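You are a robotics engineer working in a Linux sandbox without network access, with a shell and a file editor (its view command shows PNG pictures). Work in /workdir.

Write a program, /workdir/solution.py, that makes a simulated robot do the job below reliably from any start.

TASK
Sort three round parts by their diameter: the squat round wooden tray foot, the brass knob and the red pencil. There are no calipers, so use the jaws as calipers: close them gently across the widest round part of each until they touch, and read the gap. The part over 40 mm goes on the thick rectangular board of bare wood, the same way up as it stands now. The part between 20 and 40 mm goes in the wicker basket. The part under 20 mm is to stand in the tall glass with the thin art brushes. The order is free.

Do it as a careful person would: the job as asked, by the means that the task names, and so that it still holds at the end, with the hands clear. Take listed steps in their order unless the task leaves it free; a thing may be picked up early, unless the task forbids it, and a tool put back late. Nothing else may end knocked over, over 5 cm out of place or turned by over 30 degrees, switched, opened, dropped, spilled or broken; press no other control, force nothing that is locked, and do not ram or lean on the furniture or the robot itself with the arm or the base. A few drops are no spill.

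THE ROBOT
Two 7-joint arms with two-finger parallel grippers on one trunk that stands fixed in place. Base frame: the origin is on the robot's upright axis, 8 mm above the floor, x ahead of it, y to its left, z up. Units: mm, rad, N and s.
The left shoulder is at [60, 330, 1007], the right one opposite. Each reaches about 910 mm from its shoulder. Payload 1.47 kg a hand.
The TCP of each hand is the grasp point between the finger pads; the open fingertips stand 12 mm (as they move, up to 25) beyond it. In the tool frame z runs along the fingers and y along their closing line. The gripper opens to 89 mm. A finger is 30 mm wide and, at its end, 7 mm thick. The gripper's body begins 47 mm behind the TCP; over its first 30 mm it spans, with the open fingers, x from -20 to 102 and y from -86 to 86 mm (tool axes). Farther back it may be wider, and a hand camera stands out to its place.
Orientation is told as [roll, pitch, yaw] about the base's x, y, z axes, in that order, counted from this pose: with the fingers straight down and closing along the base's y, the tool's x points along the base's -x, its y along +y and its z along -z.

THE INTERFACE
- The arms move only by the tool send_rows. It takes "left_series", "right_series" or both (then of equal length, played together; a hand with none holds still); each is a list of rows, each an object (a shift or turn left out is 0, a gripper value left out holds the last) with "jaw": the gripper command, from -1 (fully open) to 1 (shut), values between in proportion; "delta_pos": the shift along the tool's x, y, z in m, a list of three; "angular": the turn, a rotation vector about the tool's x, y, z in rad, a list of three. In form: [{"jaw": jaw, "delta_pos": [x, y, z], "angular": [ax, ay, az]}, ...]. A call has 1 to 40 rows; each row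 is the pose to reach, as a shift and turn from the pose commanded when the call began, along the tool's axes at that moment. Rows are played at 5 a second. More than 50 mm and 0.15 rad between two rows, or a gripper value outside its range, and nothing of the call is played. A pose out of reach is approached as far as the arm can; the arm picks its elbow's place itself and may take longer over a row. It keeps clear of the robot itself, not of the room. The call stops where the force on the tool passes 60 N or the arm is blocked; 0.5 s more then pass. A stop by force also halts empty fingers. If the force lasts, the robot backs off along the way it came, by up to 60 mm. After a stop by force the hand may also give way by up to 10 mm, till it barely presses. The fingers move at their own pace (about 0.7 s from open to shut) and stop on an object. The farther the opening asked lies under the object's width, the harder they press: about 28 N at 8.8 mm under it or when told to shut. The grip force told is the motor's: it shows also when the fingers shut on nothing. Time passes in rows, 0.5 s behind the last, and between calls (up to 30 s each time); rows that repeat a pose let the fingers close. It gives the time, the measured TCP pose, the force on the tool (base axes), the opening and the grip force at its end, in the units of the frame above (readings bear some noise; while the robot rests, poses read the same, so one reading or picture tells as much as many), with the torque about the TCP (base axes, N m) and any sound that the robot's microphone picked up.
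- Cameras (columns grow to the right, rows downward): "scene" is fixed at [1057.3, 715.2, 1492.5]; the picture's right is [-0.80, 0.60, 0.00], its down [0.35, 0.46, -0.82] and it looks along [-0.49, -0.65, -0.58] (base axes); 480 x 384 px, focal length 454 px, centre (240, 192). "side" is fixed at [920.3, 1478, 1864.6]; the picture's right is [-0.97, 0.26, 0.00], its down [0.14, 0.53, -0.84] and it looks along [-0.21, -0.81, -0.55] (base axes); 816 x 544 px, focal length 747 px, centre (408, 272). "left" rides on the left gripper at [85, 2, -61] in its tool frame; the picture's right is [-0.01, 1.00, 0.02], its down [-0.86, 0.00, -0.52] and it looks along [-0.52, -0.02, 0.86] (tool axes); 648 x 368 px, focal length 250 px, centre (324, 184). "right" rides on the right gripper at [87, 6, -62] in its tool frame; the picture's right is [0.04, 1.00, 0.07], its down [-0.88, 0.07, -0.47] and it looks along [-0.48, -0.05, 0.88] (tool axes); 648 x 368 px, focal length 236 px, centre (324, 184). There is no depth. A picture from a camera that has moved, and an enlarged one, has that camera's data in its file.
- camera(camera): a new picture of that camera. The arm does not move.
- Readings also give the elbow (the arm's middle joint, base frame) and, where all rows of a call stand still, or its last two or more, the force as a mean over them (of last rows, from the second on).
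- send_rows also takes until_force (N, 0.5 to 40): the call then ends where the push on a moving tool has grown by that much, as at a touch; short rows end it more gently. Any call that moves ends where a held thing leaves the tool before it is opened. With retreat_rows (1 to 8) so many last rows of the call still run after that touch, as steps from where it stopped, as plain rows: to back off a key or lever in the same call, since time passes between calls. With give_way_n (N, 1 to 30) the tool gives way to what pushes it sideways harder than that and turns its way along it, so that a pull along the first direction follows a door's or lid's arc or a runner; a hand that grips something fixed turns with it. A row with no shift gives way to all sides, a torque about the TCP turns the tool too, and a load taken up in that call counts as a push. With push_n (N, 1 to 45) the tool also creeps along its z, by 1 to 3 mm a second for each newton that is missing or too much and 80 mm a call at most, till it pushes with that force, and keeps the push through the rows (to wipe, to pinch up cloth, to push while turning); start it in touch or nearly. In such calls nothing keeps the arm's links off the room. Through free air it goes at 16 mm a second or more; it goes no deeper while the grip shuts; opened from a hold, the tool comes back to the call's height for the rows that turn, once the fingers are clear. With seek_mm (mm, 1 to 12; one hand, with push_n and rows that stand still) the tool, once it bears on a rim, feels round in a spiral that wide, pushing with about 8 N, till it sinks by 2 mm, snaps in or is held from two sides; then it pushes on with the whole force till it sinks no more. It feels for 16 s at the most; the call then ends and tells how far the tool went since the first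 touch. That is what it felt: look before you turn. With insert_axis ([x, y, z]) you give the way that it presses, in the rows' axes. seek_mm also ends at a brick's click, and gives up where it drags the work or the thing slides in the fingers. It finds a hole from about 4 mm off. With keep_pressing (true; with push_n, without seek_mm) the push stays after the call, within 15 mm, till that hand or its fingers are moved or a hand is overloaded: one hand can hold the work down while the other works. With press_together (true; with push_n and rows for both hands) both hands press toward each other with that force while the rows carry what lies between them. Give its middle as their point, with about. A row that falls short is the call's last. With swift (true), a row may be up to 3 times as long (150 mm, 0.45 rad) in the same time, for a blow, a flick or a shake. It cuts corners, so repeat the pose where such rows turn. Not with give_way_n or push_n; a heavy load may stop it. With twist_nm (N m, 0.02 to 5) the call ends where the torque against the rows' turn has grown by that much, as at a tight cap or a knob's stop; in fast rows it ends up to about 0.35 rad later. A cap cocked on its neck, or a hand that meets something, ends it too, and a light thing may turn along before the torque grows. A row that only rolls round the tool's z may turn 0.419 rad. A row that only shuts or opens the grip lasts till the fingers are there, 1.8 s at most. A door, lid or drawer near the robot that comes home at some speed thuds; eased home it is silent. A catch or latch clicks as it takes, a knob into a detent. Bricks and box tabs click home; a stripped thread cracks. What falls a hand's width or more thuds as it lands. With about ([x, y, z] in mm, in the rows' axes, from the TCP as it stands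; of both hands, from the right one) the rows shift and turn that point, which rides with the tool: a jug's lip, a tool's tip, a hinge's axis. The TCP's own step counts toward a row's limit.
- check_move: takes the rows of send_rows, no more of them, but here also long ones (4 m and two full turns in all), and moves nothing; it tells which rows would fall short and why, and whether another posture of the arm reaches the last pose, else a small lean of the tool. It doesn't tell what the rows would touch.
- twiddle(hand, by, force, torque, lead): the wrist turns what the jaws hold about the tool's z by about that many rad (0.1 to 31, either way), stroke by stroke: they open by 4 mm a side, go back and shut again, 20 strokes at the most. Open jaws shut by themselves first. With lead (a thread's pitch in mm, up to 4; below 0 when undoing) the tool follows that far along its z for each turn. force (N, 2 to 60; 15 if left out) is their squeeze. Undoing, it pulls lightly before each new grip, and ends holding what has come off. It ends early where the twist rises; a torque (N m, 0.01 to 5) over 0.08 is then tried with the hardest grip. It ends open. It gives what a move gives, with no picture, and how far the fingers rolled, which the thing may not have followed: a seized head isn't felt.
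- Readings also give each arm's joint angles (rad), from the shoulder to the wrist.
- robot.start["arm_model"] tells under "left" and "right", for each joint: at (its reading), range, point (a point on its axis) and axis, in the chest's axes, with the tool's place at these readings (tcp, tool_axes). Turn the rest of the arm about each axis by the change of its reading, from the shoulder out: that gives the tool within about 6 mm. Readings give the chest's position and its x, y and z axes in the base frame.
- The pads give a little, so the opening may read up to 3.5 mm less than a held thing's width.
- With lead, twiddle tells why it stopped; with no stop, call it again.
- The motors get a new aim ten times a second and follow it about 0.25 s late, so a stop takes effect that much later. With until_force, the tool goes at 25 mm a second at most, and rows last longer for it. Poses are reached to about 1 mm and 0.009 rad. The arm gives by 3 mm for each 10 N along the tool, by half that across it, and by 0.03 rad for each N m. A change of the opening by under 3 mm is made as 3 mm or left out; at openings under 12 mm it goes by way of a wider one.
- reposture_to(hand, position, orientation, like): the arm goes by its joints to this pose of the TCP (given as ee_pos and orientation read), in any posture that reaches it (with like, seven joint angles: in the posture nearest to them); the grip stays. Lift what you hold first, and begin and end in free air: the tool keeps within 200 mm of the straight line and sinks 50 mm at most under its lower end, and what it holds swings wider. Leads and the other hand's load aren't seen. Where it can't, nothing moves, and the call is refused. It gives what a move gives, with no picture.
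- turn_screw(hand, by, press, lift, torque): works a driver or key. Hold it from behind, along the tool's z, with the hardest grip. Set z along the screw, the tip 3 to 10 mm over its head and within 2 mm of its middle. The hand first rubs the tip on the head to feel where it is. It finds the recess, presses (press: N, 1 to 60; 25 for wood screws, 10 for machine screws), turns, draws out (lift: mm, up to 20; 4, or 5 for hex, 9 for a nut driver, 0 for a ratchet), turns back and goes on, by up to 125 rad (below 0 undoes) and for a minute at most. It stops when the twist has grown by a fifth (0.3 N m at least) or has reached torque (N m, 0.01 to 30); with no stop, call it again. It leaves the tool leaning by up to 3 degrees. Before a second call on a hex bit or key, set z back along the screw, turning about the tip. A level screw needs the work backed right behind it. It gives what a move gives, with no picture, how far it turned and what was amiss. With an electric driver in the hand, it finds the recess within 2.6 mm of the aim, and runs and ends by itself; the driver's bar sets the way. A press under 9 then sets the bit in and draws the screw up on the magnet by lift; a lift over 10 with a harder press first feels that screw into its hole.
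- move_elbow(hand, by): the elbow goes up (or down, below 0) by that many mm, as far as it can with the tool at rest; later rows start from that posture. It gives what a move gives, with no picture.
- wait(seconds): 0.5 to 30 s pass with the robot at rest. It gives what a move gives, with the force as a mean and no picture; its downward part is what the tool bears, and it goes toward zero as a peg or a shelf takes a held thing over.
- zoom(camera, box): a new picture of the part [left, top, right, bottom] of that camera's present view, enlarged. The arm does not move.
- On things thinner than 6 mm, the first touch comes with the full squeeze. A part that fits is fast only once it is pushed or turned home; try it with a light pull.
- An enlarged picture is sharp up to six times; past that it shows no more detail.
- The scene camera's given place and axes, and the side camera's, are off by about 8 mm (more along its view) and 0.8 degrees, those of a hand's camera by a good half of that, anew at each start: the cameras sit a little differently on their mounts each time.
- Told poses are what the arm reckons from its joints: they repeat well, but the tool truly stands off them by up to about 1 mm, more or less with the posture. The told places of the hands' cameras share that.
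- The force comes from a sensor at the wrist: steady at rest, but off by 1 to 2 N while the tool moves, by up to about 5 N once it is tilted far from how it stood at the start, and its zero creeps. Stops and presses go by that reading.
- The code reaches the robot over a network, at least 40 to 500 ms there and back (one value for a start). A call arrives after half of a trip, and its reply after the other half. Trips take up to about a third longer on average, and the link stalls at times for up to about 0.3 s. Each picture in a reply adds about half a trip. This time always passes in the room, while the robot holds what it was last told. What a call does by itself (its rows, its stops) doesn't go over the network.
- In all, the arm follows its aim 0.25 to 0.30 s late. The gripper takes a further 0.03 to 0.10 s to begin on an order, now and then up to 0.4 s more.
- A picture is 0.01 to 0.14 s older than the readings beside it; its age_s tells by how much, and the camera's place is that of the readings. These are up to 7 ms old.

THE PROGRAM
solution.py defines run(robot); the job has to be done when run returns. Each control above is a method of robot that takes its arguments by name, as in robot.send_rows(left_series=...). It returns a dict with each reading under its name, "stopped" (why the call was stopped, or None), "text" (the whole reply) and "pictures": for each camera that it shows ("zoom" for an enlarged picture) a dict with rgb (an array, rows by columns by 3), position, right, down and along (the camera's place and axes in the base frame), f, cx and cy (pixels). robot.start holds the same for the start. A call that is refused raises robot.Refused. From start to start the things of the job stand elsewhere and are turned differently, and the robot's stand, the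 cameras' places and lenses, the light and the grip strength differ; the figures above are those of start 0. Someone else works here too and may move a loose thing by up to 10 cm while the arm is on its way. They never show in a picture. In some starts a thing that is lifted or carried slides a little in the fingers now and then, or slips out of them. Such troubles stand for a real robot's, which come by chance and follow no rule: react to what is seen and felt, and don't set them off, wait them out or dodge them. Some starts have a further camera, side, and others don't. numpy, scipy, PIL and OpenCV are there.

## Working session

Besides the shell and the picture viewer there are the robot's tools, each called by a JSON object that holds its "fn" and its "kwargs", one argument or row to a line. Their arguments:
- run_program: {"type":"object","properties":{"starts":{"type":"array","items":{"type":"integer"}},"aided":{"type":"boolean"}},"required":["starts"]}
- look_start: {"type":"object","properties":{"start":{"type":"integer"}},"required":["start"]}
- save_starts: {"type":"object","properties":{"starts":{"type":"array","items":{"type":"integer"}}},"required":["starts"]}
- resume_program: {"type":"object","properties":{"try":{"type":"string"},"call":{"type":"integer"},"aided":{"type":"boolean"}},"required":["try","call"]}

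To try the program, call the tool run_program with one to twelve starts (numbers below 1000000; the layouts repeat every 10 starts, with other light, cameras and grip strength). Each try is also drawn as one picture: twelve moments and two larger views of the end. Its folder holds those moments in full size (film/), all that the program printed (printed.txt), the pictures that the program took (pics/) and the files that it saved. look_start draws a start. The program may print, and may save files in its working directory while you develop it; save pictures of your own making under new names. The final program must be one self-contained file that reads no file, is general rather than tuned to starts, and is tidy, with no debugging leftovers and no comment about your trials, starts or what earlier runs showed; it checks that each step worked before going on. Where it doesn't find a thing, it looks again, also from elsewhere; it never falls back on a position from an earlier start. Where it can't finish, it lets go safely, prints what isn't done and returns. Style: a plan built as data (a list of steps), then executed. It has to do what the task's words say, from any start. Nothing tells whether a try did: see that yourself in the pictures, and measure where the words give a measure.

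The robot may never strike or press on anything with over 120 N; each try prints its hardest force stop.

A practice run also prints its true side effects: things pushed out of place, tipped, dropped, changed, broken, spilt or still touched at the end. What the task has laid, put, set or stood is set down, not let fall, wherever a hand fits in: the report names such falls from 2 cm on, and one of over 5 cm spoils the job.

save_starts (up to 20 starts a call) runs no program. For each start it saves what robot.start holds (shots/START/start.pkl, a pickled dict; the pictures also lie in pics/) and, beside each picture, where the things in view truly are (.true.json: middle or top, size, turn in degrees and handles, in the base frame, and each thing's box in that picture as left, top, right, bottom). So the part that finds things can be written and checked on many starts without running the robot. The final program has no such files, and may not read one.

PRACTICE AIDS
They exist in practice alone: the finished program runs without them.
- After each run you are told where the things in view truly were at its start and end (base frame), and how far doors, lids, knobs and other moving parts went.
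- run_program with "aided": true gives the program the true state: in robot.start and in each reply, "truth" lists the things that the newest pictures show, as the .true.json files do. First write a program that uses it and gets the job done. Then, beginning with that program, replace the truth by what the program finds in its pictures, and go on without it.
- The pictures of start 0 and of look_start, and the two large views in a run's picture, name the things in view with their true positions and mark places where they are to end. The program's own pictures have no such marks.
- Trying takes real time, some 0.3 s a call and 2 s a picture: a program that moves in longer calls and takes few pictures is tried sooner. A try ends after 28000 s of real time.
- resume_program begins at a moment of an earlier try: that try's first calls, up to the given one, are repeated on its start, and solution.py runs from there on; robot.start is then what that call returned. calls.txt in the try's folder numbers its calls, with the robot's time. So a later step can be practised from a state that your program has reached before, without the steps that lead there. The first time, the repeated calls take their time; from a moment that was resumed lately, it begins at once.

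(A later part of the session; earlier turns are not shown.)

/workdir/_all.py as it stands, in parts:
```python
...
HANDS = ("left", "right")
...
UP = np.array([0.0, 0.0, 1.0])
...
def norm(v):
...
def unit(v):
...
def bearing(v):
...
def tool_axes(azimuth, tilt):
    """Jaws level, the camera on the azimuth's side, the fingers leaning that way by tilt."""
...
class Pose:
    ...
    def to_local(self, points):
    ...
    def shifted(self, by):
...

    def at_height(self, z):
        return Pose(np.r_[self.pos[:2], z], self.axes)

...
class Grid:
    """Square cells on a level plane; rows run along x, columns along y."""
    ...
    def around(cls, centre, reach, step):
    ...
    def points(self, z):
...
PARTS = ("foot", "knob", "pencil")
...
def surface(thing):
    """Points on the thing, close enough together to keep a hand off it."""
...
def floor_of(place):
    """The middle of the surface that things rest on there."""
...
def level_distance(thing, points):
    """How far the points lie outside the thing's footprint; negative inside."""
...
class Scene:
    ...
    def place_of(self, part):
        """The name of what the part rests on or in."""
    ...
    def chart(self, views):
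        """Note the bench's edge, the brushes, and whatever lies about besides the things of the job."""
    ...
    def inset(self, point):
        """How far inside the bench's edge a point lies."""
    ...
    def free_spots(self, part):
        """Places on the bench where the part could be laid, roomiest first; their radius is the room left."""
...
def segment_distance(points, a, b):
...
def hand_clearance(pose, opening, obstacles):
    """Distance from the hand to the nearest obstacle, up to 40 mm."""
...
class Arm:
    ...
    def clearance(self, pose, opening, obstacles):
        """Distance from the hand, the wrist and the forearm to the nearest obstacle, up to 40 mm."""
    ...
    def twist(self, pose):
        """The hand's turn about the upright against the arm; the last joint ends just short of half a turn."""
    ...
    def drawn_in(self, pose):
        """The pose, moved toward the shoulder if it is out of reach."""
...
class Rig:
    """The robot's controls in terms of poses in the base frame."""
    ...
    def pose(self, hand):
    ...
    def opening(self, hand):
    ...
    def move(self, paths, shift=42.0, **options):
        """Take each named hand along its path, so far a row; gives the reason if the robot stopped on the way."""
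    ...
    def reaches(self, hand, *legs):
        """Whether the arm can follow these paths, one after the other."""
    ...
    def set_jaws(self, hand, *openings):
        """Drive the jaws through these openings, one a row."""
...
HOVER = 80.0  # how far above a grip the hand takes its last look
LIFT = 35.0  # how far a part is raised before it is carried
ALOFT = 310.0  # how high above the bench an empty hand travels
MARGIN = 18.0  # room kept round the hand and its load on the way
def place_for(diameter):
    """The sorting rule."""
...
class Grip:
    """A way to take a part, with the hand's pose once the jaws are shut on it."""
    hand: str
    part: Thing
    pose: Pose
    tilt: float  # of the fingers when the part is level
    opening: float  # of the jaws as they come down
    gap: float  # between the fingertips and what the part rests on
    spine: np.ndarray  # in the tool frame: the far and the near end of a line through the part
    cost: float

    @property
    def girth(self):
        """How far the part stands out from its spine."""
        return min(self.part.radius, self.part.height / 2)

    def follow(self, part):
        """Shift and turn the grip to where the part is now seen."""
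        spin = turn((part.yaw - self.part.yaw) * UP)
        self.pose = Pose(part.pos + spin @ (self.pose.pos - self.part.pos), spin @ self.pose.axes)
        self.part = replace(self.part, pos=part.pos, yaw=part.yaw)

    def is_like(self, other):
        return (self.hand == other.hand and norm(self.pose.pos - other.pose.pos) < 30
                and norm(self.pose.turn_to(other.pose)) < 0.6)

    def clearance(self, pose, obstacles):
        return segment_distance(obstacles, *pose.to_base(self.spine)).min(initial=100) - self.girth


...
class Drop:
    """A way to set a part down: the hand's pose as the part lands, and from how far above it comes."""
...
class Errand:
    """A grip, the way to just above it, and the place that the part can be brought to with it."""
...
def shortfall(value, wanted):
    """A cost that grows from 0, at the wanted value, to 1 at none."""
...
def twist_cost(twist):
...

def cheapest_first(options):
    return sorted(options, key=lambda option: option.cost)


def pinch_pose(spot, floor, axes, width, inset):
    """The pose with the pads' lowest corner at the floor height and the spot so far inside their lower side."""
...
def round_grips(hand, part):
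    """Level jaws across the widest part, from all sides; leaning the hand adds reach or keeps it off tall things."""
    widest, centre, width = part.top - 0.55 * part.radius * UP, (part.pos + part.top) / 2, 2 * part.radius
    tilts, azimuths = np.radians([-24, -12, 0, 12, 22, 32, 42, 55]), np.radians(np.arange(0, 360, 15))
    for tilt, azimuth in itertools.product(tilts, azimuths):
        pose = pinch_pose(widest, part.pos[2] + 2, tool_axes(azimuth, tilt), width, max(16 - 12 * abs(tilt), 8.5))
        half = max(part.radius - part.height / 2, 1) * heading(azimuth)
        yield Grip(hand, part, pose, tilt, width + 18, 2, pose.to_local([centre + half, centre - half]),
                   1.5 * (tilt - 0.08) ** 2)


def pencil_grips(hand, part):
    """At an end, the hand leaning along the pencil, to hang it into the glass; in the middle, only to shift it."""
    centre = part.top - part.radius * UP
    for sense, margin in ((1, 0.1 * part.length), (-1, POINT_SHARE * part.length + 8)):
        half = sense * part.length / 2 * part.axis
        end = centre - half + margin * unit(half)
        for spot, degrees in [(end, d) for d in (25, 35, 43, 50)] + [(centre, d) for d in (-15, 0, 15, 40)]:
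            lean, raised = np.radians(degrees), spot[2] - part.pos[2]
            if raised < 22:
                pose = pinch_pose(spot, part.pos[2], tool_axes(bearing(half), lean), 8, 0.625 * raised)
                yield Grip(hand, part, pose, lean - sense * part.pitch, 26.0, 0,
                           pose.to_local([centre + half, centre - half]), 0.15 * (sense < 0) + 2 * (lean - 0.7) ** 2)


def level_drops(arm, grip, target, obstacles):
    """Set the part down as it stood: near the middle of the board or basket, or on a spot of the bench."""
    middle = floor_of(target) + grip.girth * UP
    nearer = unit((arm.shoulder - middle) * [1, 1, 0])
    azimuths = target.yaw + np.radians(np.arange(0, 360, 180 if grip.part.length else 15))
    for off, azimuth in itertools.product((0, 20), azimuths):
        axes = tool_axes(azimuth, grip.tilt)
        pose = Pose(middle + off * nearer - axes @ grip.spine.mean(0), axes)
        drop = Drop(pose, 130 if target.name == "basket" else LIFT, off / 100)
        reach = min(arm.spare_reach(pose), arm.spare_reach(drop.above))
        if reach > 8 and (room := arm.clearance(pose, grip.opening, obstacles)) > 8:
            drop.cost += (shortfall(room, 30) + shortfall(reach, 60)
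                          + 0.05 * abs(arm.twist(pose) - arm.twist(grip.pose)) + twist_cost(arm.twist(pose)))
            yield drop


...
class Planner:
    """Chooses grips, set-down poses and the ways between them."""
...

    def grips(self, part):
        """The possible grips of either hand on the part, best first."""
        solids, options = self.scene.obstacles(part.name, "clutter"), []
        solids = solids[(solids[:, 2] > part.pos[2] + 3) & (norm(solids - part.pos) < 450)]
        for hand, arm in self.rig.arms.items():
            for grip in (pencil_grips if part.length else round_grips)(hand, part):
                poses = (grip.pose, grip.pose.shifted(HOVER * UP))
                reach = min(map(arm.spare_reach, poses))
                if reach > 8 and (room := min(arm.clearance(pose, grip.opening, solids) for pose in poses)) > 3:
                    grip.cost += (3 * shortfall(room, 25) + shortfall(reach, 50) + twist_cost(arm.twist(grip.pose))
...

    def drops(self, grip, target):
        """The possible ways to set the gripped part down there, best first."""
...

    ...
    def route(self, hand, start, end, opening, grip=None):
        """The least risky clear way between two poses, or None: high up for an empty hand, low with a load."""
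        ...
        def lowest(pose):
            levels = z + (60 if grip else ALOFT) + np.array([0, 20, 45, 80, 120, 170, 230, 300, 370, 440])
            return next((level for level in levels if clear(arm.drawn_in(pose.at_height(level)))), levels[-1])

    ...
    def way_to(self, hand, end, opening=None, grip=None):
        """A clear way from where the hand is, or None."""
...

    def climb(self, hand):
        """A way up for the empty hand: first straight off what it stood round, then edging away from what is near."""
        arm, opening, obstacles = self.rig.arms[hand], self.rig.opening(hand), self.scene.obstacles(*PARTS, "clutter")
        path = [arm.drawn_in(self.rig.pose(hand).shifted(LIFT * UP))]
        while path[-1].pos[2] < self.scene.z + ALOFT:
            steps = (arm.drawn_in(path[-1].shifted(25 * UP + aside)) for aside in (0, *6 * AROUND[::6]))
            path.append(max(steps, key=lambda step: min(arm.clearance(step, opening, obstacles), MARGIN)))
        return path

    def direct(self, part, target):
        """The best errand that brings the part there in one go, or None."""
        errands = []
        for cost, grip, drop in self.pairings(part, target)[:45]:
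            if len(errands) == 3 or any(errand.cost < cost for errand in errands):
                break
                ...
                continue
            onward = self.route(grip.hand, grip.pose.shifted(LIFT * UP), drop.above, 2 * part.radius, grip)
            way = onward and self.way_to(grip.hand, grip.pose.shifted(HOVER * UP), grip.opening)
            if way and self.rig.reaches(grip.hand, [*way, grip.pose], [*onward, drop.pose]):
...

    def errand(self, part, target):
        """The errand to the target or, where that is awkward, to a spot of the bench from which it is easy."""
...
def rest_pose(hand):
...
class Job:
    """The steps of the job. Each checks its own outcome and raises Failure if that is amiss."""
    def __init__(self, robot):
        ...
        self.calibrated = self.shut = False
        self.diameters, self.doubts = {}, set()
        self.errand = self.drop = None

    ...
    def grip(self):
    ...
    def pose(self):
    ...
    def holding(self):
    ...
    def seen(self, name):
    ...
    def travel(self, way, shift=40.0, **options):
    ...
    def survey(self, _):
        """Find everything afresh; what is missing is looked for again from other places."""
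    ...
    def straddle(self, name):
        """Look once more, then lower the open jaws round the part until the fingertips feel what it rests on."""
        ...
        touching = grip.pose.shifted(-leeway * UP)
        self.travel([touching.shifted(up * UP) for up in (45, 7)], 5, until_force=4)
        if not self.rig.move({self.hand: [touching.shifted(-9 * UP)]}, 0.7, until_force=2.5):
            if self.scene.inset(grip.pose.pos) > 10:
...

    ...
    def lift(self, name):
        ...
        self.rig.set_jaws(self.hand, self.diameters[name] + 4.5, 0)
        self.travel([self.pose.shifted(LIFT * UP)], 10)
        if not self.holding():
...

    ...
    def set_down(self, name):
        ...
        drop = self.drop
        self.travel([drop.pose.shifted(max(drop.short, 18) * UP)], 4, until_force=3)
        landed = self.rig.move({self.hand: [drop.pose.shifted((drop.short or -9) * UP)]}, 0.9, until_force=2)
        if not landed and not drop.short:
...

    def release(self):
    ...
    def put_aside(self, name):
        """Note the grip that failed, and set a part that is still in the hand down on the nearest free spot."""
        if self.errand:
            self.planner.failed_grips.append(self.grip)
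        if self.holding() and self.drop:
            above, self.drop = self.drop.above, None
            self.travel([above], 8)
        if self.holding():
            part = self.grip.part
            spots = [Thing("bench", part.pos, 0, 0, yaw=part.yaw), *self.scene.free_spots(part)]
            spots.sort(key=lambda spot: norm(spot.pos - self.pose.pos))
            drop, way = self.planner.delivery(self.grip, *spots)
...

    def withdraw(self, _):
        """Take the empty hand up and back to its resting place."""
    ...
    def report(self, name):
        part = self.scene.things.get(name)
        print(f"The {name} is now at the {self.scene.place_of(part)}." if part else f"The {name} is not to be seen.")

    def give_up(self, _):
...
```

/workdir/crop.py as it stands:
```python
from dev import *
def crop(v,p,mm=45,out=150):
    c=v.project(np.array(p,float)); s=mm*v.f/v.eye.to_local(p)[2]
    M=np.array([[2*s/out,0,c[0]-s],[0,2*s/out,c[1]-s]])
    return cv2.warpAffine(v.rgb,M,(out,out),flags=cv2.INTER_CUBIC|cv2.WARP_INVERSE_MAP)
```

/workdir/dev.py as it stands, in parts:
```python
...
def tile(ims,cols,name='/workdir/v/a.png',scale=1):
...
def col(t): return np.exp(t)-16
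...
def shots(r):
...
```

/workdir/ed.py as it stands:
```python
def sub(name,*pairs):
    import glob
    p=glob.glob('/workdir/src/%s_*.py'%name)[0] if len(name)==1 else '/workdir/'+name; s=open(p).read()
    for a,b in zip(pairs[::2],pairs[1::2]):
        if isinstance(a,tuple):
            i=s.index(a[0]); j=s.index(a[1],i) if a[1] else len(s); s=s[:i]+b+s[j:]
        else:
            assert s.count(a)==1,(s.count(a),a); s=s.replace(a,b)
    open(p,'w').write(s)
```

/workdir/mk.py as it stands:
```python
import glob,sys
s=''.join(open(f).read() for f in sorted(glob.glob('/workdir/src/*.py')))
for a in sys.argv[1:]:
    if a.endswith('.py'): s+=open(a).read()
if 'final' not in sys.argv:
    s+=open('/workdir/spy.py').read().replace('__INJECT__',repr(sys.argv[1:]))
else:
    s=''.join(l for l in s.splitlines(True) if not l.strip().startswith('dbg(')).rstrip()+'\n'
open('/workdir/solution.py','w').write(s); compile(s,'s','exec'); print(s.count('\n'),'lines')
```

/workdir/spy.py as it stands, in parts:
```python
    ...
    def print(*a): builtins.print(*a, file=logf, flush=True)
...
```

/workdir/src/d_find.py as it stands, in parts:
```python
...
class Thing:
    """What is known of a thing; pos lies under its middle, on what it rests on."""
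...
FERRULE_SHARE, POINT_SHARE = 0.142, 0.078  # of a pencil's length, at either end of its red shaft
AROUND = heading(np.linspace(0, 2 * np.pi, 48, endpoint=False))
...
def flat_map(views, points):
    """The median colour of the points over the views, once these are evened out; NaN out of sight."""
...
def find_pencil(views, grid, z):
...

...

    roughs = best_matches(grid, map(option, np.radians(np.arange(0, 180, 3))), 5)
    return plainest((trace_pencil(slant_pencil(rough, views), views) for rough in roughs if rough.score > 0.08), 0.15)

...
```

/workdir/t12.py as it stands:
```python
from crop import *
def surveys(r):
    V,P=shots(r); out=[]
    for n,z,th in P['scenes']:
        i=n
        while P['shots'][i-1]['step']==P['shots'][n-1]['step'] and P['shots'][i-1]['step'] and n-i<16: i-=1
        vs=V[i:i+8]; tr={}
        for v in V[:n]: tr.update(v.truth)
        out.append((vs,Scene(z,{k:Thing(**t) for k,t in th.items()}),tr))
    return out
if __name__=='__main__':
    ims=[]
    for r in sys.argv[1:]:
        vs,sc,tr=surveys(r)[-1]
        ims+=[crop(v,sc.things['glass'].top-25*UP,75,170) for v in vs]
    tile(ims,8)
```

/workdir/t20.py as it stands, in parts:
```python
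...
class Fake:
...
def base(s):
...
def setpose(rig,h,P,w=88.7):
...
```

```bash
cd /workdir && cat > t25.py <<'EOF'
from t12 import *
ims=[]
for s,idx in ((51,0),(51,1),(53,0),(53,1),(57,1),(59,1),(59,5)):
    S=surveys('018_start%d'%s); vs,sc,tr=S[idx]; print(s,idx,tr['foot'],sc.z)
    ims+=[crop(v,tr['foot']['centre'],40,150) for v in vs]
tile(ims,8)
EOF
python t25.py; for s in 50 51 52 53 54 55 56 57 58 59; do grep -m1 -B4 INJECTED runs/018_start$s/log.txt | grep send | cut -c1-60 | tr '\n' ' '; echo; done
```

```text
51 0 {'name': 'wooden tray foot', 'centre': [552.0, 27.0, 810.0], 'size': [46.0, 46.0, 26.0], 'yaw': -101.0, 'tilt': 0, 'foot_top_z': [797.0, 823.0]} 797.0
51 1 {'name': 'wooden tray foot', 'centre': [689.0, 27.0, 810.0], 'size': [46.0, 46.0, 26.0], 'yaw': 132.0, 'tilt': 180, 'foot_top_z': [797.0, 823.0]} 797.0
53 0 {'name': 'wooden tray foot', 'centre': [558.0, 94.0, 797.0], 'size': [46.0, 46.0, 26.0], 'yaw': 29.0, 'tilt': 0, 'foot_top_z': [784.0, 810.0]} 784.0
53 1 {'name': 'wooden tray foot', 'centre': [689.0, 8.0, 797.0], 'size': [46.0, 46.0, 26.0], 'yaw': 119.0, 'tilt': 180, 'foot_top_z': [784.0, 810.0]} 784.0
57 1 {'name': 'wooden tray foot', 'centre': [712.0, 202.0, 819.0], 'size': [46.0, 46.0, 26.0], 'yaw': -160.0, 'tilt': 64, 'foot_top_z': [785.0, 853.0]} 781.0
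59 1 {'name': 'wooden tray foot', 'centre': [779.0, 20.0, 824.0], 'size': [46.0, 46.0, 26.0], 'yaw': -58.0, 'tilt': 64, 'foot_top_z': [795.0, 852.0]} 785.0
59 5 {'name': 'wooden tray foot', 'centre': [779.0, 20.0, 824.0], 'size': [46.0, 46.0, 26.0], 'yaw': -58.0, 'tilt': 64, 'foot_top_z': [795.0, 852.0]} 785.0
    38 send l 3 t87 [628.4 223.3 811.5] F [0. 0. 0.] w 45.1      39 send l 5 t88 [628.4 223.5 846. ] F [ 0.2  0.  -0.1] w     44 send l 11 t94 [766.3 261.4 863. ] F [0.  0.1 0.1] w 0 
    33 send l 3 t72 [553.1  28.9 827.2] F [-0.9  0.  -0.1] w     34 send l 5 t74 [552.6  29.2 862.7] F [-0.8  0.5 -0.6] w     39 send l 14 t80 [794.3  22.6 879.7] F [-0.2 -0.1  0.2]  
    33 send r 3 t77 [510.9 -84.9 820.7] F [-0.4  0.2 -0.1] w     34 send r 5 t79 [510.6 -85.2 855.8] F [ 0.2  0.5 -0.4] w     38 send r 18 t85 [644.7 -60.  896.2] F [-0.2  0.2 -0.4]  
    32 send l 3 t74 [556.6  96.1 814.5] F [ 0.1  0.  -0.1] w     33 send l 5 t75 [556.3  96.2 849.8] F [ 0.2  0.  -0.4] w     36 send l 16 t81 [756.7  63.1 866.5] F [ 0.2  0.  -0.4]  
    87 send r 3 t178 [569.3 197.4 825.9] F [-0.3 -0.2  0.1]      88 send r 5 t180 [569.8 197.6 860.6] F [-0.1  0.  -0.5]      93 send r 35 t184 [629.2 140.2 860. ] F [-0.2 -0.1 -0.1] 
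    37 send l 3 t80 [524.8  43.1 820. ] F [-0.2  0.2 -0.3] w     38 send l 5 t82 [524.5  43.2 854.1] F [-0.4  0.1 -0.4] w     43 send l 13 t86 [630.   58.6 854.5] F [0.  0.1 0. ] w 0 
    33 send l 3 t71 [593.  185.  817.5] F [-0.1  0.   0.1] w     34 send l 5 t73 [592.5 184.7 852.7] F [-0.3 -0.3  0.1] w     38 send l 13 t78 [766.6 115.  867.9] F [ 0.  -0.1 -0.1]  
    38 send l 3 t91 [614.9 126.  808.8] F [ 0.4 -0.4 -0.8] w     39 send l 5 t93 [614.5 126.1 843.8] F [ 0.4 -0.5 -1. ] w     44 send l 9 t99 [759.3 178.  860.6] F [ 0.5 -0.4 -0.8] w 
    32 send l 3 t74 [656.8  48.5 812.5] F [-0.2  0.1  0. ] w     33 send l 5 t75 [656.3  48.5 847.6] F [-0.3  0.1 -0.5] w     38 send l 13 t80 [750.6 220.8 863.4] F [-0.3  0.1  0. ]  
    35 send l 3 t76 [731.3  50.1 814.6] F [ 0.1 -0.2 -0.4] w     36 send l 5 t77 [730.6  49.8 849.8] F [-0.2 -0.2 -0.9] w     41 send l 7 t82 [831.9  38.7 867.6] F [ 0.  -0.1 -0.3] w 
```

View /workdir/v/a.png

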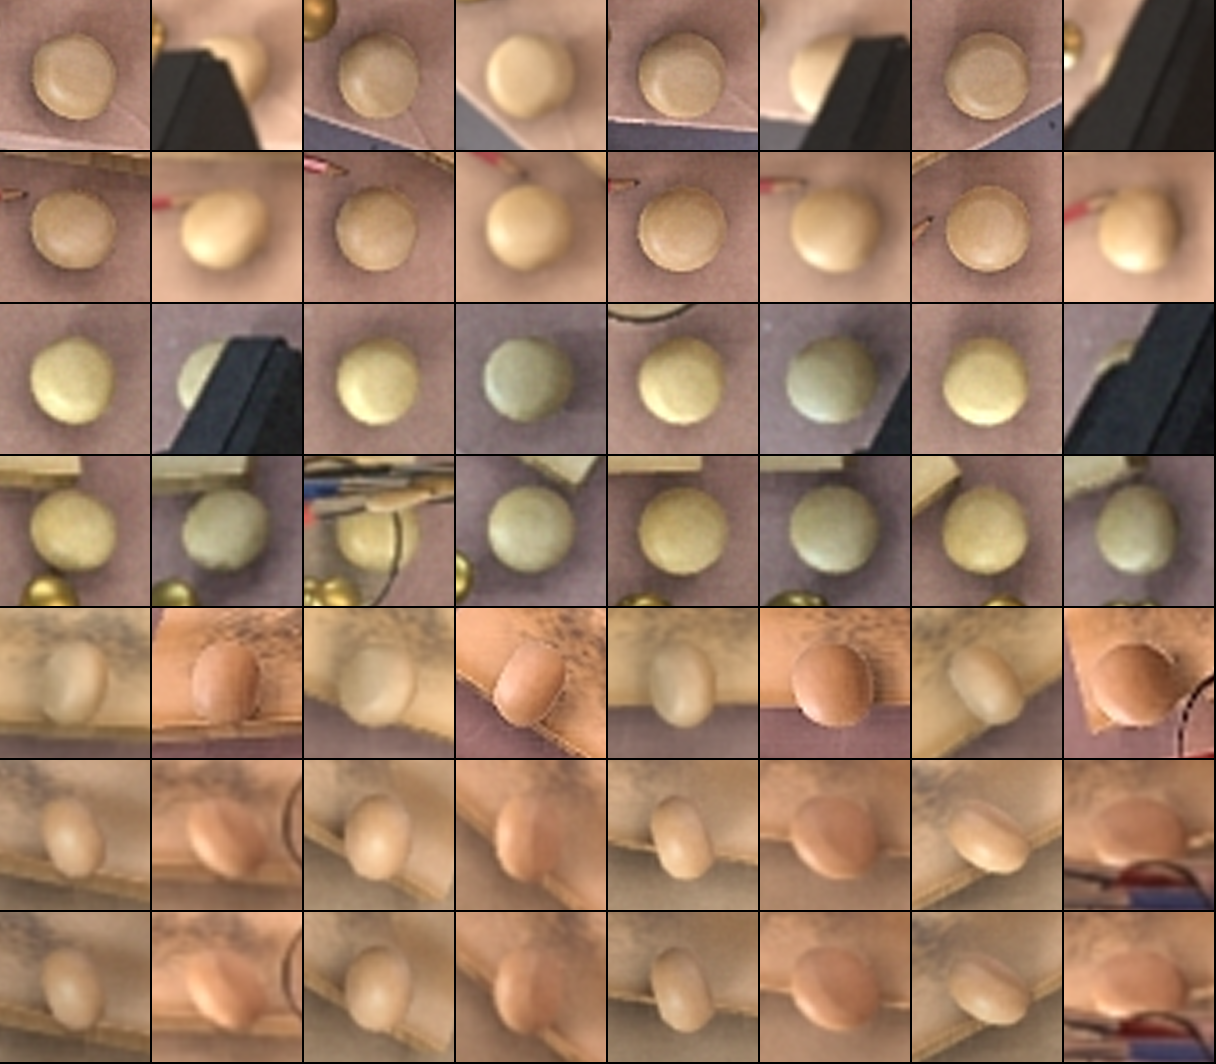

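```bash
cd /workdir && cat > t26.py <<'EOF'
from t20 import *
from t6 import draw
def state(r,idx):
    vs,sc,tr=surveys(r)[idx]; sc.chart(vs); rig=Rig(Fake(shots(r)[1]['start']))
    for h in HANDS: setpose(rig,h,rest_pose(h))
    return vs,sc,tr,rig,Planner(rig,sc)
if __name__=='__main__':
  ims=[]
  for r,idx,n in (('018_start50',-1,'knob'),('018_start53',-1,'pencil'),('018_start59',6,'pencil')):
    vs,sc,tr,rig,pl=state(r,idx); p=sc.things[n]; tg=sc.things[place_for(2*p.radius)]; print(r,p,tr[n])
    G=pl.grips(p)
    for g in G[:12]:
        D=pl.drops(g,tg)
        print('  ',g.hand,'az %.0f tilt %.0f c %.1f'%(np.degrees(bearing(g.pose.axes[:,0])),np.degrees(g.tilt),g.cost),len(D),bool(pl.way_to(g.hand,g.pose.shifted(HOVER*UP),g.opening)),D and bool(pl.route(g.hand,g.pose.shifted(LIFT*UP),D[0].above,2*p.radius,g)))
    print(len(G))
    ims.append(col(np.nan_to_num(flat_map(vs,Grid.around(p.pos,220,1.2).points(sc.z+10))))); ims+=[crop(vs[i],p.pos,150,367) for i in (3,4)]
  tile(ims,3)
EOF
python t26.py; grep -A7 "cpu.* z " runs/018_start59/log.txt | grep -E "pencil \[" | uniq -c; grep -E "cost|Trouble.*pencil" runs/018_start59/log.txt | cut -c1-90
```

```text
018_start50 Thing(name='knob', pos=array([712.8, -68.8, 782. ]), radius=16, height=26, length=0.0, yaw=0.0, pitch=0.0, score=np.float32(0.13241899)) {'name': 'spare drawer knob', 'centre': [711.0, -70.0, 796.0], 'size': [29.0, 29.0, 29.0], 'yaw': -56.0, 'tilt': 0, 'foot_top_z': [782.0, 811.0]}
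0
018_start53 Thing(name='pencil', pos=array([695.32, 162.05, 784.  ]), radius=4, height=np.float64(21.445853846507703), length=np.float64(175.64102564102564), yaw=np.float64(2.5786934405410045), pitch=np.float64(-0.18358059859656684), score=np.float32(0.3094557)) {'name': 'pencil', 'centre': [695.0, 162.0, 801.0], 'size': [174.0, 8.0, 8.0], 'yaw': 148.0, 'tilt': 162, 'foot_top_z': [781.0, 821.0]}
0
018_start59 Thing(name='pencil', pos=array([692.07, -95.82, 942.92]), radius=np.float64(37.859941540624824), height=50, length=0.0, yaw=0.0, pitch=0.0, score=0.0) {'name': 'pencil', 'centre': [693.0, -101.0, 887.0], 'size': [183.0, 8.0, 8.0], 'yaw': 93.0, 'tilt': 78, 'foot_top_z': [799.0, 975.0]}
   left az -90 tilt 55 c 2.6 11 True False
   left az -75 tilt 55 c 2.6 11 True False
   left az -75 tilt 42 c 2.8 12 True False
3
      1   pencil [686.9 264.7 785. ] r4.0 h8.0 L183 y-0 s0.51
      1   pencil [686.8 264.6 785. ] r4.0 h8.0 L185 y-0 s0.49 
      1   pencil [687.3 264.7 785. ] r4.0 h8.0 L183 y-0 s0.52
      1   pencil [682.1 130.6 785. ] r4.0 h8.0 L185 y28 s0.52 
      1   pencil [682.5 130.8 785. ] r4.0 h8.0 L183 y28 s0.52
      1   pencil [682.5 130.8 785. ] r4.0 h8.0 L186 y28 s0.52
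      1   pencil [692.1 -95.8 942.9] r37.9 h50.0 L0 y0 s0.00
      1   pencil [1002.3 -347.9  785. ] r4.0 h44.3 L145 y143 s0.16
      1   pencil [692.2 -95.9 942.9] r37.9 h50.0 L0 y0 s0.00
      1   pencil [692.1 -95.9 943. ] r37.9 h50.0 L0 y0 s0.00
      1   pencil [692.3 -95.9 942.7] r37.9 h50.0 L0 y0 s0.00
      1   pencil [692.2 -96.  943.2] r37.9 h50.0 L0 y0 s0.00
      1   pencil [692.1 -95.7 942.9] r37.9 h50.0 L0 y0 s0.00
      1   pencil [1003.5 -348.7  785. ] r4.0 h42.9 L147 y143 s0.18
      1   pencil [692.2 -95.8 942.9] r37.9 h50.0 L0 y0 s0.00 
      1   pencil [692.1 -95.7 943. ] r37.9 h50.0 L0 y0 s0.00
      1   pencil [692.1 -95.8 943. ] r38.0 h50.0 L0 y0 s0.00
      1   pencil [1003.1 -348.1  785. ] r4.0 h43.7 L153 y143 s0.19
      1   pencil [692.1 -95.9 943.2] r37.9 h50.0 L0 y0 s0.00
      1   pencil [692.1 -95.9 942.9] r37.9 h50.0 L0 y0 s0.00 
  cpu 1 left board cost 0.97 tilt 42
  cpu 2 right basket cost 1.31 tilt 22
  cpu 1 left glass cost 1.16 tilt 50
  cpu 12 right board cost 3.82 tilt 42
  cpu 1 right basket cost 0.87 tilt 32
  cpu 1 right glass cost 0.94 tilt 43
Trouble at step 'approach': no hand has a clear way to bring the pencil to the glass
Trouble at step 'approach': no hand has a clear way to bring the pencil to the glass
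Trouble at step 'approach': no hand has a clear way to bring the pencil to the glass
```

View /workdir/v/a.png

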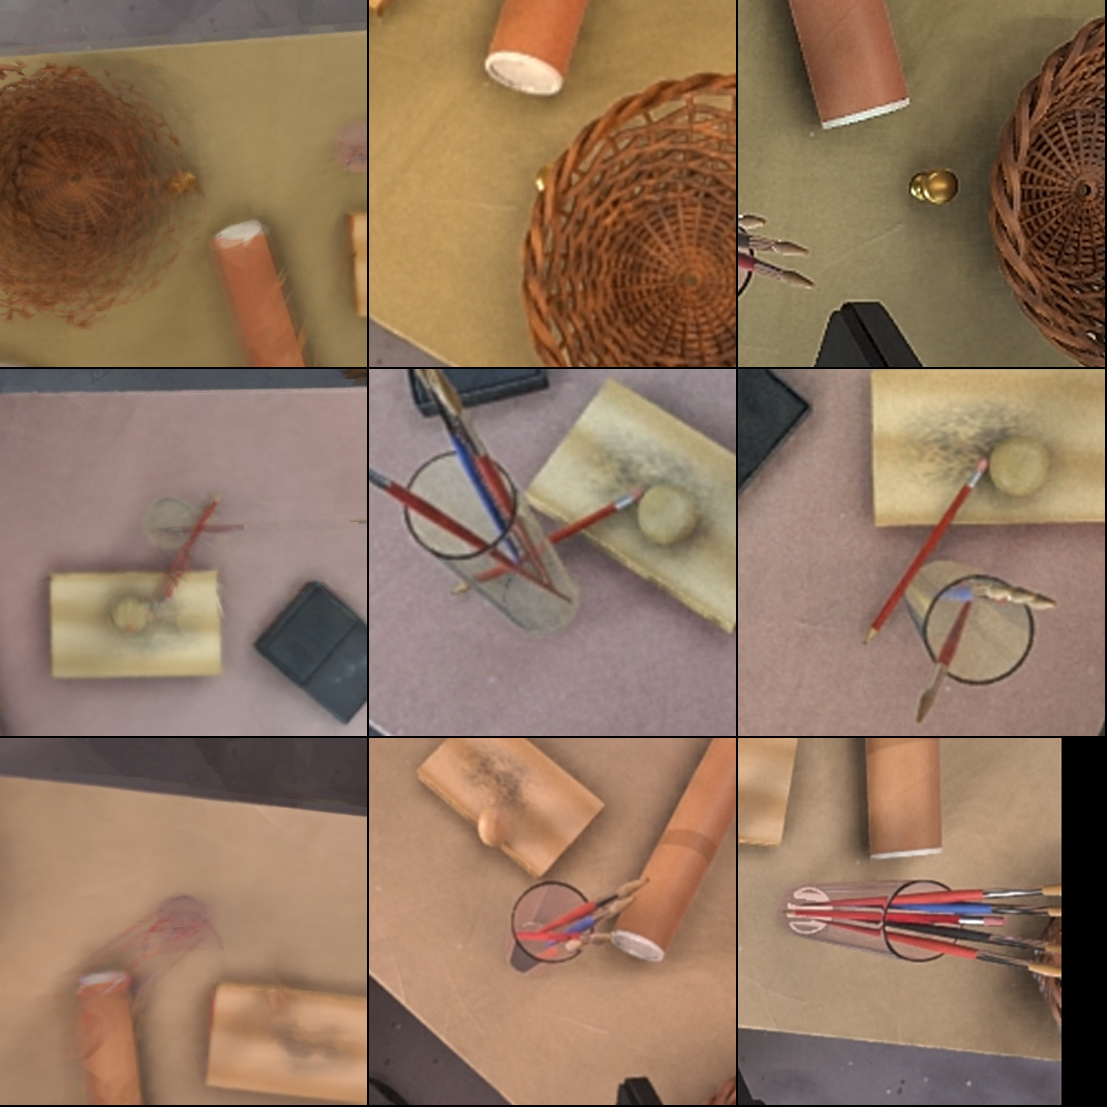

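```bash
cd /workdir && cat > t27.py <<'EOF'
from t20 import *
def case(seed):
    rng=np.random.default_rng(seed); sc,st=base(50+seed%10); T=sc.things; n=('knob','pencil')[seed//10%2]
    for m in PARTS[:PARTS.index(n)]: T[m]=replace(T[m],pos=floor_of(T[place_for(2*T[m].radius)]))
    t=T.pop(n); tg=T[place_for(2*t.radius)]
    while True:
        pos=t.pos+rng.uniform(0.2,1)*(tg.pos-t.pos)+np.r_[rng.normal(0,50,2),0]
        c=replace(t,pos=pos,yaw=t.yaw+rng.normal(0,.8) if n=='pencil' else 0); p=surface(c)
        if all(level_distance(o,p).min()>(-0.3*o.radius if k=='basket' else 1) for k,o in T.items()) and sc.inset(pos)>10 and level_distance(c,sc.clutter).min()>0: break
    T[n]=c; rig=Rig(Fake(st))
    for h in HANDS: setpose(rig,h,rest_pose(h))
    return rig,sc,Planner(rig,sc),c,tg
if __name__=='__main__':
  for seed in (range(int(sys.argv[1]),int(sys.argv[2])) if len(sys.argv)==3 else eval(sys.argv[1])):
    rig,sc,pl,p,tg=case(seed); t0=time.time()
    try:
        e=pl.errand(p,tg); r='ok %s c%.1f t%.0f'%(e.target.name,e.cost,np.degrees(e.grip.tilt))
    except Failure: r='FAIL grips %d'%len(pl.grips(p))
    print(seed,p.name,r,p.pos[:2].round(),'yaw %.0f'%np.degrees(p.yaw),' '.join('%s %.0f'%(k,level_distance(o,surface(p)).min()) for k,o in sc.things.items() if o is not p and level_distance(o,surface(p)).min()<50),'%.0fs'%(time.time()-t0),flush=True)
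EOF
export OMP_NUM_THREADS=1 OPENBLAS_NUM_THREADS=1; (timeout 560 python t27.py 0 80 > /tmp/a.txt 2>&1 & timeout 560 python t27.py 80 160 > /tmp/b.txt 2>&1; wait); cat /tmp/a.txt /tmp/b.txt | awk '{print $2,$3}' | sort | uniq -c; grep -hE "FAIL|Error" /tmp/a.txt /tmp/b.txt | cut -c1-200
```

```text
     25 knob FAIL
     55 knob ok
      9 pencil FAIL
     71 pencil ok
0 knob FAIL grips 0 [658. -75.] yaw 0 basket -13 4s
1 knob FAIL grips 0 [ 640. -203.] yaw 0 basket 41 glass 4 4s
6 knob FAIL grips 0 [ 743. -389.] yaw 0 basket -46 4s
7 knob FAIL grips 0 [ 641. -164.] yaw 0 basket -30 5s
10 pencil FAIL grips 0 [629. 114.] yaw 106 glass 18 3s
15 pencil FAIL grips 0 [607. -76.] yaw -17 glass 12 4s
18 pencil FAIL grips 0 [736.  36.] yaw 38 board 38 3s
24 knob FAIL grips 17 [ 645. -122.] yaw 0 glass 26 151s
26 knob FAIL grips 0 [ 716. -360.] yaw 0 basket -44 4s
27 knob FAIL grips 0 [ 674. -131.] yaw 0 basket -1 4s
37 pencil FAIL grips 0 [681.  34.] yaw 11 board 28 glass 2 4s
41 knob FAIL grips 0 [ 566. -205.] yaw 0 basket 43 glass 4 4s
42 knob FAIL grips 0 [ 518. -260.] yaw 0 basket -24 4s
43 knob FAIL grips 0 [ 575. -250.] yaw 0 basket -16 4s
45 knob FAIL grips 0 [ 585. -157.] yaw 0 basket 27 glass 13 5s
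46 knob FAIL grips 0 [ 630. -297.] yaw 0 basket -4 4s
49 knob FAIL grips 0 [ 721. -140.] yaw 0 glass 5 5s
61 knob FAIL grips 4 [ 678. -160.] yaw 0 glass 27 27s
62 knob FAIL grips 0 [ 488. -261.] yaw 0 basket -9 5s
81 knob FAIL grips 0 [ 635. -225.] yaw 0 basket 19 glass 19 4s
85 knob FAIL grips 0 [ 621. -160.] yaw 0 basket 13 glass 39 5s
91 pencil FAIL grips 0 [697. -55.] yaw -109 board 11 glass 39 3s
101 knob FAIL grips 0 [ 586. -234.] yaw 0 basket 11 glass 21 5s
108 knob FAIL grips 7 [ 711. -203.] yaw 0 basket -3 45s
114 pencil FAIL grips 0 [644. -11.] yaw 26 glass 6 4s
121 knob FAIL grips 0 [ 573. -256.] yaw 0 basket -8 glass 45 5s
124 knob FAIL grips 0 [ 710. -222.] yaw 0 basket -7 5s
127 knob FAIL grips 2 [ 574. -183.] yaw 0 basket -18 12s
128 knob FAIL grips 17 [ 603. -258.] yaw 0 basket -3 98s
131 pencil FAIL grips 0 [ 693. -109.] yaw -105 board 16 glass 42 3s
137 pencil FAIL grips 0 [615.  -3.] yaw 82 glass 4 4s
141 knob FAIL grips 0 [ 694. -311.] yaw 0 basket -41 3s
149 knob FAIL grips 4 [655. -54.] yaw 0 glass 7 36s
152 pencil FAIL grips 0 [713. 188.] yaw 6 board 13 glass 41 5s
```

```bash
cd /workdir && grep -h FAIL /tmp/a.txt /tmp/b.txt | awk '{printf "%s,",$1}' > fails.txt && python - <<'EOF'
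from ed import sub
sub('d','if rough.score > 0.08), 0.15)','if rough.score > 0.08), 0.23)')
sub('g','''    cost: float

    @property
    def girth(self):''','''    cost: float
    slanting: bool = False  # whether the hand comes and goes along its fingers, as from under a rim

    def raised(self, height):
        return self.pose.backed(height) if self.slanting else self.pose.shifted(height * UP)

    @property
    def girth(self):''',
'np.radians([-24, -12, 0, 12, 22, 32, 42, 55])','np.radians([-24, -12, 0, 12, 22, 32, 42, 52, 60])',
('def pencil_grips(','def level_drops('),'''def pencil_grips(hand, part):
    """At an end, the hand leaning along the pencil, to hang it into the glass; elsewhere, only to shift it."""
    centre = part.top - part.radius * UP
    for sense, margin in ((1, 0.1 * part.length), (-1, POINT_SHARE * part.length + 8)):
        half = sense * part.length / 2 * part.axis
        at_end = itertools.product([centre - half + margin * unit(half)], (25, 35, 43, 50, 60))
        elsewhere = itertools.product(centre + np.outer([-0.6, 0, 0.6], half), (-24, 0, 15, 40, 55))
        for spot, degrees in (*at_end, *elsewhere):
            lean, raised = np.radians(degrees), spot[2] - part.pos[2]
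            if raised < 22:
                pose = pinch_pose(spot, part.pos[2], tool_axes(bearing(half), lean), 8, 0.625 * raised)
                yield Grip(hand, part, pose, lean - sense * part.pitch, 26.0, 0,
                           pose.to_local([centre + half, centre - half]), 0.15 * (sense < 0) + 2 * (lean - 0.7) ** 2)


''',
('    def grips(self, part):','    def drops('),'''    def rated(self, grip, solids):
        """The grip with the costs of its tightness, reach and record added, or None where the hand does not fit."""
        arm, poses = self.rig.arms[grip.hand], [grip.raised(height) for height in (0, LIFT, HOVER)]
        reach = min(map(arm.spare_reach, poses))
        if reach < 8 or (room := min(arm.clearance(pose, grip.opening, solids) for pose in poses)) < 3:
            return None
        if any(arm.clearance(arm.drawn_in(poses[-1].shifted(up * UP)), grip.opening, solids) < 2 for up in (60, 130)):
            return None
        return replace(grip, cost=grip.cost + grip.slanting + 3 * shortfall(room, 25) + shortfall(reach, 50)
                       + 2 * shortfall(hand_clearance(grip.pose, grip.opening, self.scene.clutter), 12)
                       + twist_cost(arm.twist(grip.pose)) + 0.7 * sum(map(grip.is_like, self.failed_grips)))

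    def grips(self, part):
        """The possible grips of either hand on the part, best first."""
        solids = self.scene.obstacles(part.name, "clutter")
        solids = solids[(solids[:, 2] > part.pos[2] + 3) & (norm(solids - part.pos) < 550)]
        options = (self.rated(replace(grip, slanting=slanting), solids) for hand in HANDS
                   for grip in (pencil_grips if part.length else round_grips)(hand, part) for slanting in (False, True))
        return cheapest_first(filter(None, options))

''',
'grip.pose.shifted(LIFT * UP), drop.above','grip.raised(LIFT), drop.above',
'self.way_to(grip.hand, grip.pose.shifted(HOVER * UP), grip.opening)','self.way_to(grip.hand, grip.raised(HOVER), grip.opening)',
('    def climb(','    def direct('),'''    def climb(self, hand):
        """A way up for the empty hand: first straight off what it stood round, then edging away from what is near."""
        arm, pose, obstacles = self.rig.arms[hand], self.rig.pose(hand), self.scene.obstacles(*PARTS, "clutter")

        def roomiest(steps, enough):
            return max(map(arm.drawn_in, steps),
                       key=lambda step: min(arm.clearance(step, self.rig.opening(hand), obstacles), enough))

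        path = [roomiest([pose.shifted(LIFT * UP), pose.backed(LIFT)], MARGIN if backing else 0)]
        while path[-1].pos[2] < self.scene.z + ALOFT:
            path.append(roomiest([path[-1].shifted(25 * UP + aside) for aside in (0, *6 * AROUND[::6])], MARGIN))
        return path

''')
sub('a','''    def at_height(self, z):''','''    def backed(self, height):
        """Drawn back along its own z until it stands so much higher."""
        return self.shifted(height * self.axes[:, 2] / self.axes[2, 2])

    def at_height(self, z):''')
EOF
cat fails.txt
```

```text
0,1,6,7,10,15,18,24,26,27,37,41,42,43,45,46,49,61,62,81,85,91,101,108,114,121,124,127,128,131,137,141,149,152,
```

```bash
cd /workdir && python - <<'EOF'
from ed import sub
sub('a',('    def backed(','    def at_height('),'')
sub('g',('    def raised(','    @property\n    def girth'),'''    def rise(self, height):
        """The shift by which the hand, coming or going, stands so much higher."""
        way = self.pose.axes[:, 2] if self.slanting else UP
        return height * way / way[2]

    def raised(self, height):
        return self.pose.shifted(self.rise(height))

''',
('    def climb(','    def direct('),'''    def climb(self, hand):
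        """A way up for the empty hand: first straight off what it stood round, then edging away from what is near."""
        arm, opening, obstacles = self.rig.arms[hand], self.rig.opening(hand), self.scene.obstacles(*PARTS, "clutter")
        path = [arm.drawn_in(self.rig.pose(hand).shifted(LIFT * UP))]
        while path[-1].pos[2] < self.scene.z + ALOFT:
            steps = (arm.drawn_in(path[-1].shifted(25 * UP + aside)) for aside in (0, *6 * AROUND[::6]))
            path.append(max(steps, key=lambda step: min(arm.clearance(step, opening, obstacles), MARGIN)))
        return path

''',
'''        if reach < 8 or (room := min(arm.clearance(pose, grip.opening, solids) for pose in poses)) < 3:
            return None
        if any(arm.clearance(arm.drawn_in(poses[-1].shifted(up * UP)), grip.opening, solids) < 2 for up in (60, 130)):
            return None
''','''        if reach < 8 or (grip.slanting and grip.clearance(poses[1], solids) < 3):
            return None
        room = min(arm.clearance(pose, grip.opening, solids) for pose in poses)
        overhead = (arm.drawn_in(poses[-1].shifted(up * UP)) for up in (60, 130))
        if room < 3 or any(arm.clearance(pose, grip.opening, solids) < 2 for pose in overhead):
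            return None
''',
'''        drop = Drop(pose, 130 if target.name == "basket" else LIFT, off / 100)
''','''        drop = Drop(pose, {"board": 17, "bench": LIFT, "basket": 130}[target.name], off / 100)
''')
sub('h','''        self.travel([touching.shifted(up * UP) for up in (45, 7)], 5, until_force=4)
''','''        self.travel([grip.raised(40), touching.shifted(7 * UP)], 5, until_force=4)
''',
'self.travel([self.pose.shifted(LIFT * UP)], 10)','self.travel([self.pose.shifted(self.grip.rise(LIFT))], 10)',
'''        self.travel([drop.pose.shifted(max(drop.short, 18) * UP)], 4, until_force=3)
''','''        if drop.rise > 18:
            self.travel([drop.pose.shifted(18 * UP)], 4, until_force=3)
''',
'''            spots = [Thing("bench", part.pos, 0, 0, yaw=part.yaw), *self.scene.free_spots(part)]
''','''            spots = self.scene.free_spots(part)
            if not self.grip.slanting:
                spots.append(Thing("bench", part.pos, 0, 0, yaw=part.yaw))
''',
'''        if self.errand:
            self.rig.move({self.hand: self.planner.climb(self.hand)}, 15)
            way''','''        if self.errand:
            hover = self.grip.raised(HOVER)
            if self.grip.slanting and segment_distance(self.pose.pos[None], self.grip.pose.pos, hover.pos) < 15:
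                self.rig.move({self.hand: [hover]}, 15)
            self.rig.move({self.hand: self.planner.climb(self.hand)}, 15)
            way''')
EOF
export OMP_NUM_THREADS=1 OPENBLAS_NUM_THREADS=1; F=$(cat fails.txt); (timeout 560 python t27.py "[$F][::2]" > /tmp/a.txt 2>&1 & timeout 560 python t27.py "[$F][1::2]" > /tmp/b.txt 2>&1; wait); cat /tmp/a.txt /tmp/b.txt | sort -k2,3 | cut -c1-200
```

```text
1 knob FAIL grips 0 [ 640. -203.] yaw 0 basket 41 glass 4 12s
101 knob FAIL grips 0 [ 586. -234.] yaw 0 basket 11 glass 21 11s
121 knob FAIL grips 0 [ 573. -256.] yaw 0 basket -8 glass 45 11s
124 knob FAIL grips 0 [ 710. -222.] yaw 0 basket -7 12s
141 knob FAIL grips 0 [ 694. -311.] yaw 0 basket -41 7s
26 knob FAIL grips 0 [ 716. -360.] yaw 0 basket -44 10s
27 knob FAIL grips 0 [ 674. -131.] yaw 0 basket -1 10s
41 knob FAIL grips 0 [ 566. -205.] yaw 0 basket 43 glass 4 11s
45 knob FAIL grips 0 [ 585. -157.] yaw 0 basket 27 glass 13 14s
49 knob FAIL grips 0 [ 721. -140.] yaw 0 glass 5 11s
6 knob FAIL grips 0 [ 743. -389.] yaw 0 basket -46 10s
7 knob FAIL grips 0 [ 641. -164.] yaw 0 basket -30 13s
81 knob FAIL grips 0 [ 635. -225.] yaw 0 basket 19 glass 19 10s
85 knob FAIL grips 0 [ 621. -160.] yaw 0 basket 13 glass 39 11s
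0 knob ok bench c3.7 t60 [658. -75.] yaw 0 basket -13 9s
108 knob ok bench c3.9 t22 [ 711. -203.] yaw 0 basket -3 9s
127 knob ok bench c3.1 t52 [ 574. -183.] yaw 0 basket -18 10s
128 knob ok basket c2.7 t42 [ 603. -258.] yaw 0 basket -3 1s
149 knob ok bench c3.2 t60 [655. -54.] yaw 0 glass 7 12s
24 knob ok basket c3.9 t32 [ 645. -122.] yaw 0 glass 26 120s
42 knob ok bench c3.7 t60 [ 518. -260.] yaw 0 basket -24 10s
43 knob ok bench c2.6 t52 [ 575. -250.] yaw 0 basket -16 7s
46 knob ok basket c4.0 t42 [ 630. -297.] yaw 0 basket -4 12s
61 knob ok bench c4.1 t60 [ 678. -160.] yaw 0 glass 27 12s
62 knob ok bench c2.5 t52 [ 488. -261.] yaw 0 basket -9 11s
131 pencil FAIL grips 0 [ 693. -109.] yaw -105 board 16 glass 42 14s
15 pencil FAIL grips 0 [607. -76.] yaw -17 glass 12 17s
37 pencil FAIL grips 0 [681.  34.] yaw 11 board 28 glass 2 21s
91 pencil FAIL grips 0 [697. -55.] yaw -109 board 11 glass 39 15s
10 pencil ok glass c2.8 t60 [629. 114.] yaw 106 glass 18 1s
114 pencil ok glass c1.2 t60 [644. -11.] yaw 26 glass 6 1s
137 pencil ok bench c1.1 t60 [615.  -3.] yaw 82 glass 4 18s
152 pencil ok glass c3.9 t60 [713. 188.] yaw 6 board 13 glass 41 31s
18 pencil ok bench c5.7 t15 [736.  36.] yaw 38 board 38 15s
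```

```bash
cd /workdir && python - <<'EOF'
from ed import sub
sub('g','2 * shortfall(hand_clearance(grip.pose, grip.opening, self.scene.clutter), 12)','2 * shortfall(max(arm.clearance(grip.pose, grip.opening, self.scene.clutter), 0), 12)',
'''def cheapest_first(''','''def lean_cost(lean, best):
    """Leaning far brings the wrist close to the bench."""
    return 1.75 * (lean - best) ** 2 + 0.8 * (lean > 0.95)


def cheapest_first(''',
'1.5 * (tilt - 0.08) ** 2)','lean_cost(tilt, 0.08))',
'+ 2 * (lean - 0.7) ** 2)','+ lean_cost(lean, 0.7))',
'np.array([0, 20, 45, 80,','np.array([0, 7, 20, 45, 80,')
sub('h','''        self.diameters, self.doubts = {}, set()
''','''        self.diameters, self.doubts, self.fallen = {}, set(), set()
''',
'''            self.planner.failed_grips.append(self.grip)
''','''            self.planner.failed_grips.append(self.grip)
        if self.shut and not self.holding():
            self.fallen.add(name)
''',
'''        print(f"The {name} is now at the {self.scene.place_of(part)}." if part else f"The {name} is not to be seen.")
''','''        place = part and self.scene.place_of(part)
        print(f"The {name} is now at the {place}." if part else f"The {name} is not to be seen.")
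        if place == "board" and name in self.fallen:
            print("It slipped out of the fingers on the way; the cameras cannot tell which way up it landed.")
''')
EOF
cat > exp4.py <<'EOF'

_plain_run = run
def run(robot):
    """Put the knob or the pencil in a tight place first, then run the job."""
    job = Job(robot); job.survey(None); sc = job.scene; T = sc.things; rng = np.random.default_rng()
    for n in ("knob", "pencil"):
        p = T[n]; tg = T[place_for(2 * p.radius)]; found = None
        for _ in range(150):
            c = replace(p, pos=p.pos + rng.uniform(0.3, 1) * (tg.pos - p.pos) + np.r_[rng.normal(0, 60, 2), 0], yaw=rng.uniform(-3, 3) if p.length else 0)
            pts = surface(c); gaps = {k: level_distance(o, pts).min() for k, o in T.items() if k != n}
            if min(g + 25 * (k == "basket") for k, g in gaps.items()) < 8 or min(gaps["glass"], gaps["basket"]) > 30 or min(map(sc.inset, pts)) < 5 or level_distance(c, sc.clutter).min() < 0: continue
            G = job.planner.grips(c)
            if G and (G[0].slanting or G[0].tilt > 1):
                for g in job.planner.grips(p):
                    m = [h for h in G if h.hand == g.hand and abs(h.tilt - g.tilt) < 0.01 and norm(h.spine - g.spine).max() < 1]
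                    if m and not g.slanting:
                        on = job.planner.route(g.hand, g.raised(LIFT), m[0].raised(HOVER), 2 * p.radius, g); way = on and job.planner.way_to(g.hand, g.raised(HOVER), g.opening)
                        if way and job.rig.reaches(g.hand, [*way, g.pose], [*on, m[0].pose]): found = g, m[0], way, on; break
            if found: break
        print("TIGHT", n, found and (c.pos.round(), found[1].slanting, round(np.degrees(found[1].tilt)), {k: round(v) for k, v in gaps.items() if v < 40}))
        if found:
            g, h, way, on = found; job.diameters[n] = 2 * p.radius
            job.errand = Errand(g, way, tg, 0); job.rig.set_jaws(g.hand, g.opening)
            try:
                job.travel(way); job.straddle(n); job.lift(n); job.travel(on, 25)
                job.rig.move({g.hand: [h.raised(4), h.pose.shifted(-3 * UP)]}, 3, until_force=2); job.release()
                job.errand.grip = h
            except Failure as e: print("setup", e)
            job.withdraw(n); job.survey(n); T = sc.things
    _plain_run(robot)
EOF
python mk.py exp4.py
```

```text
1647 lines
```

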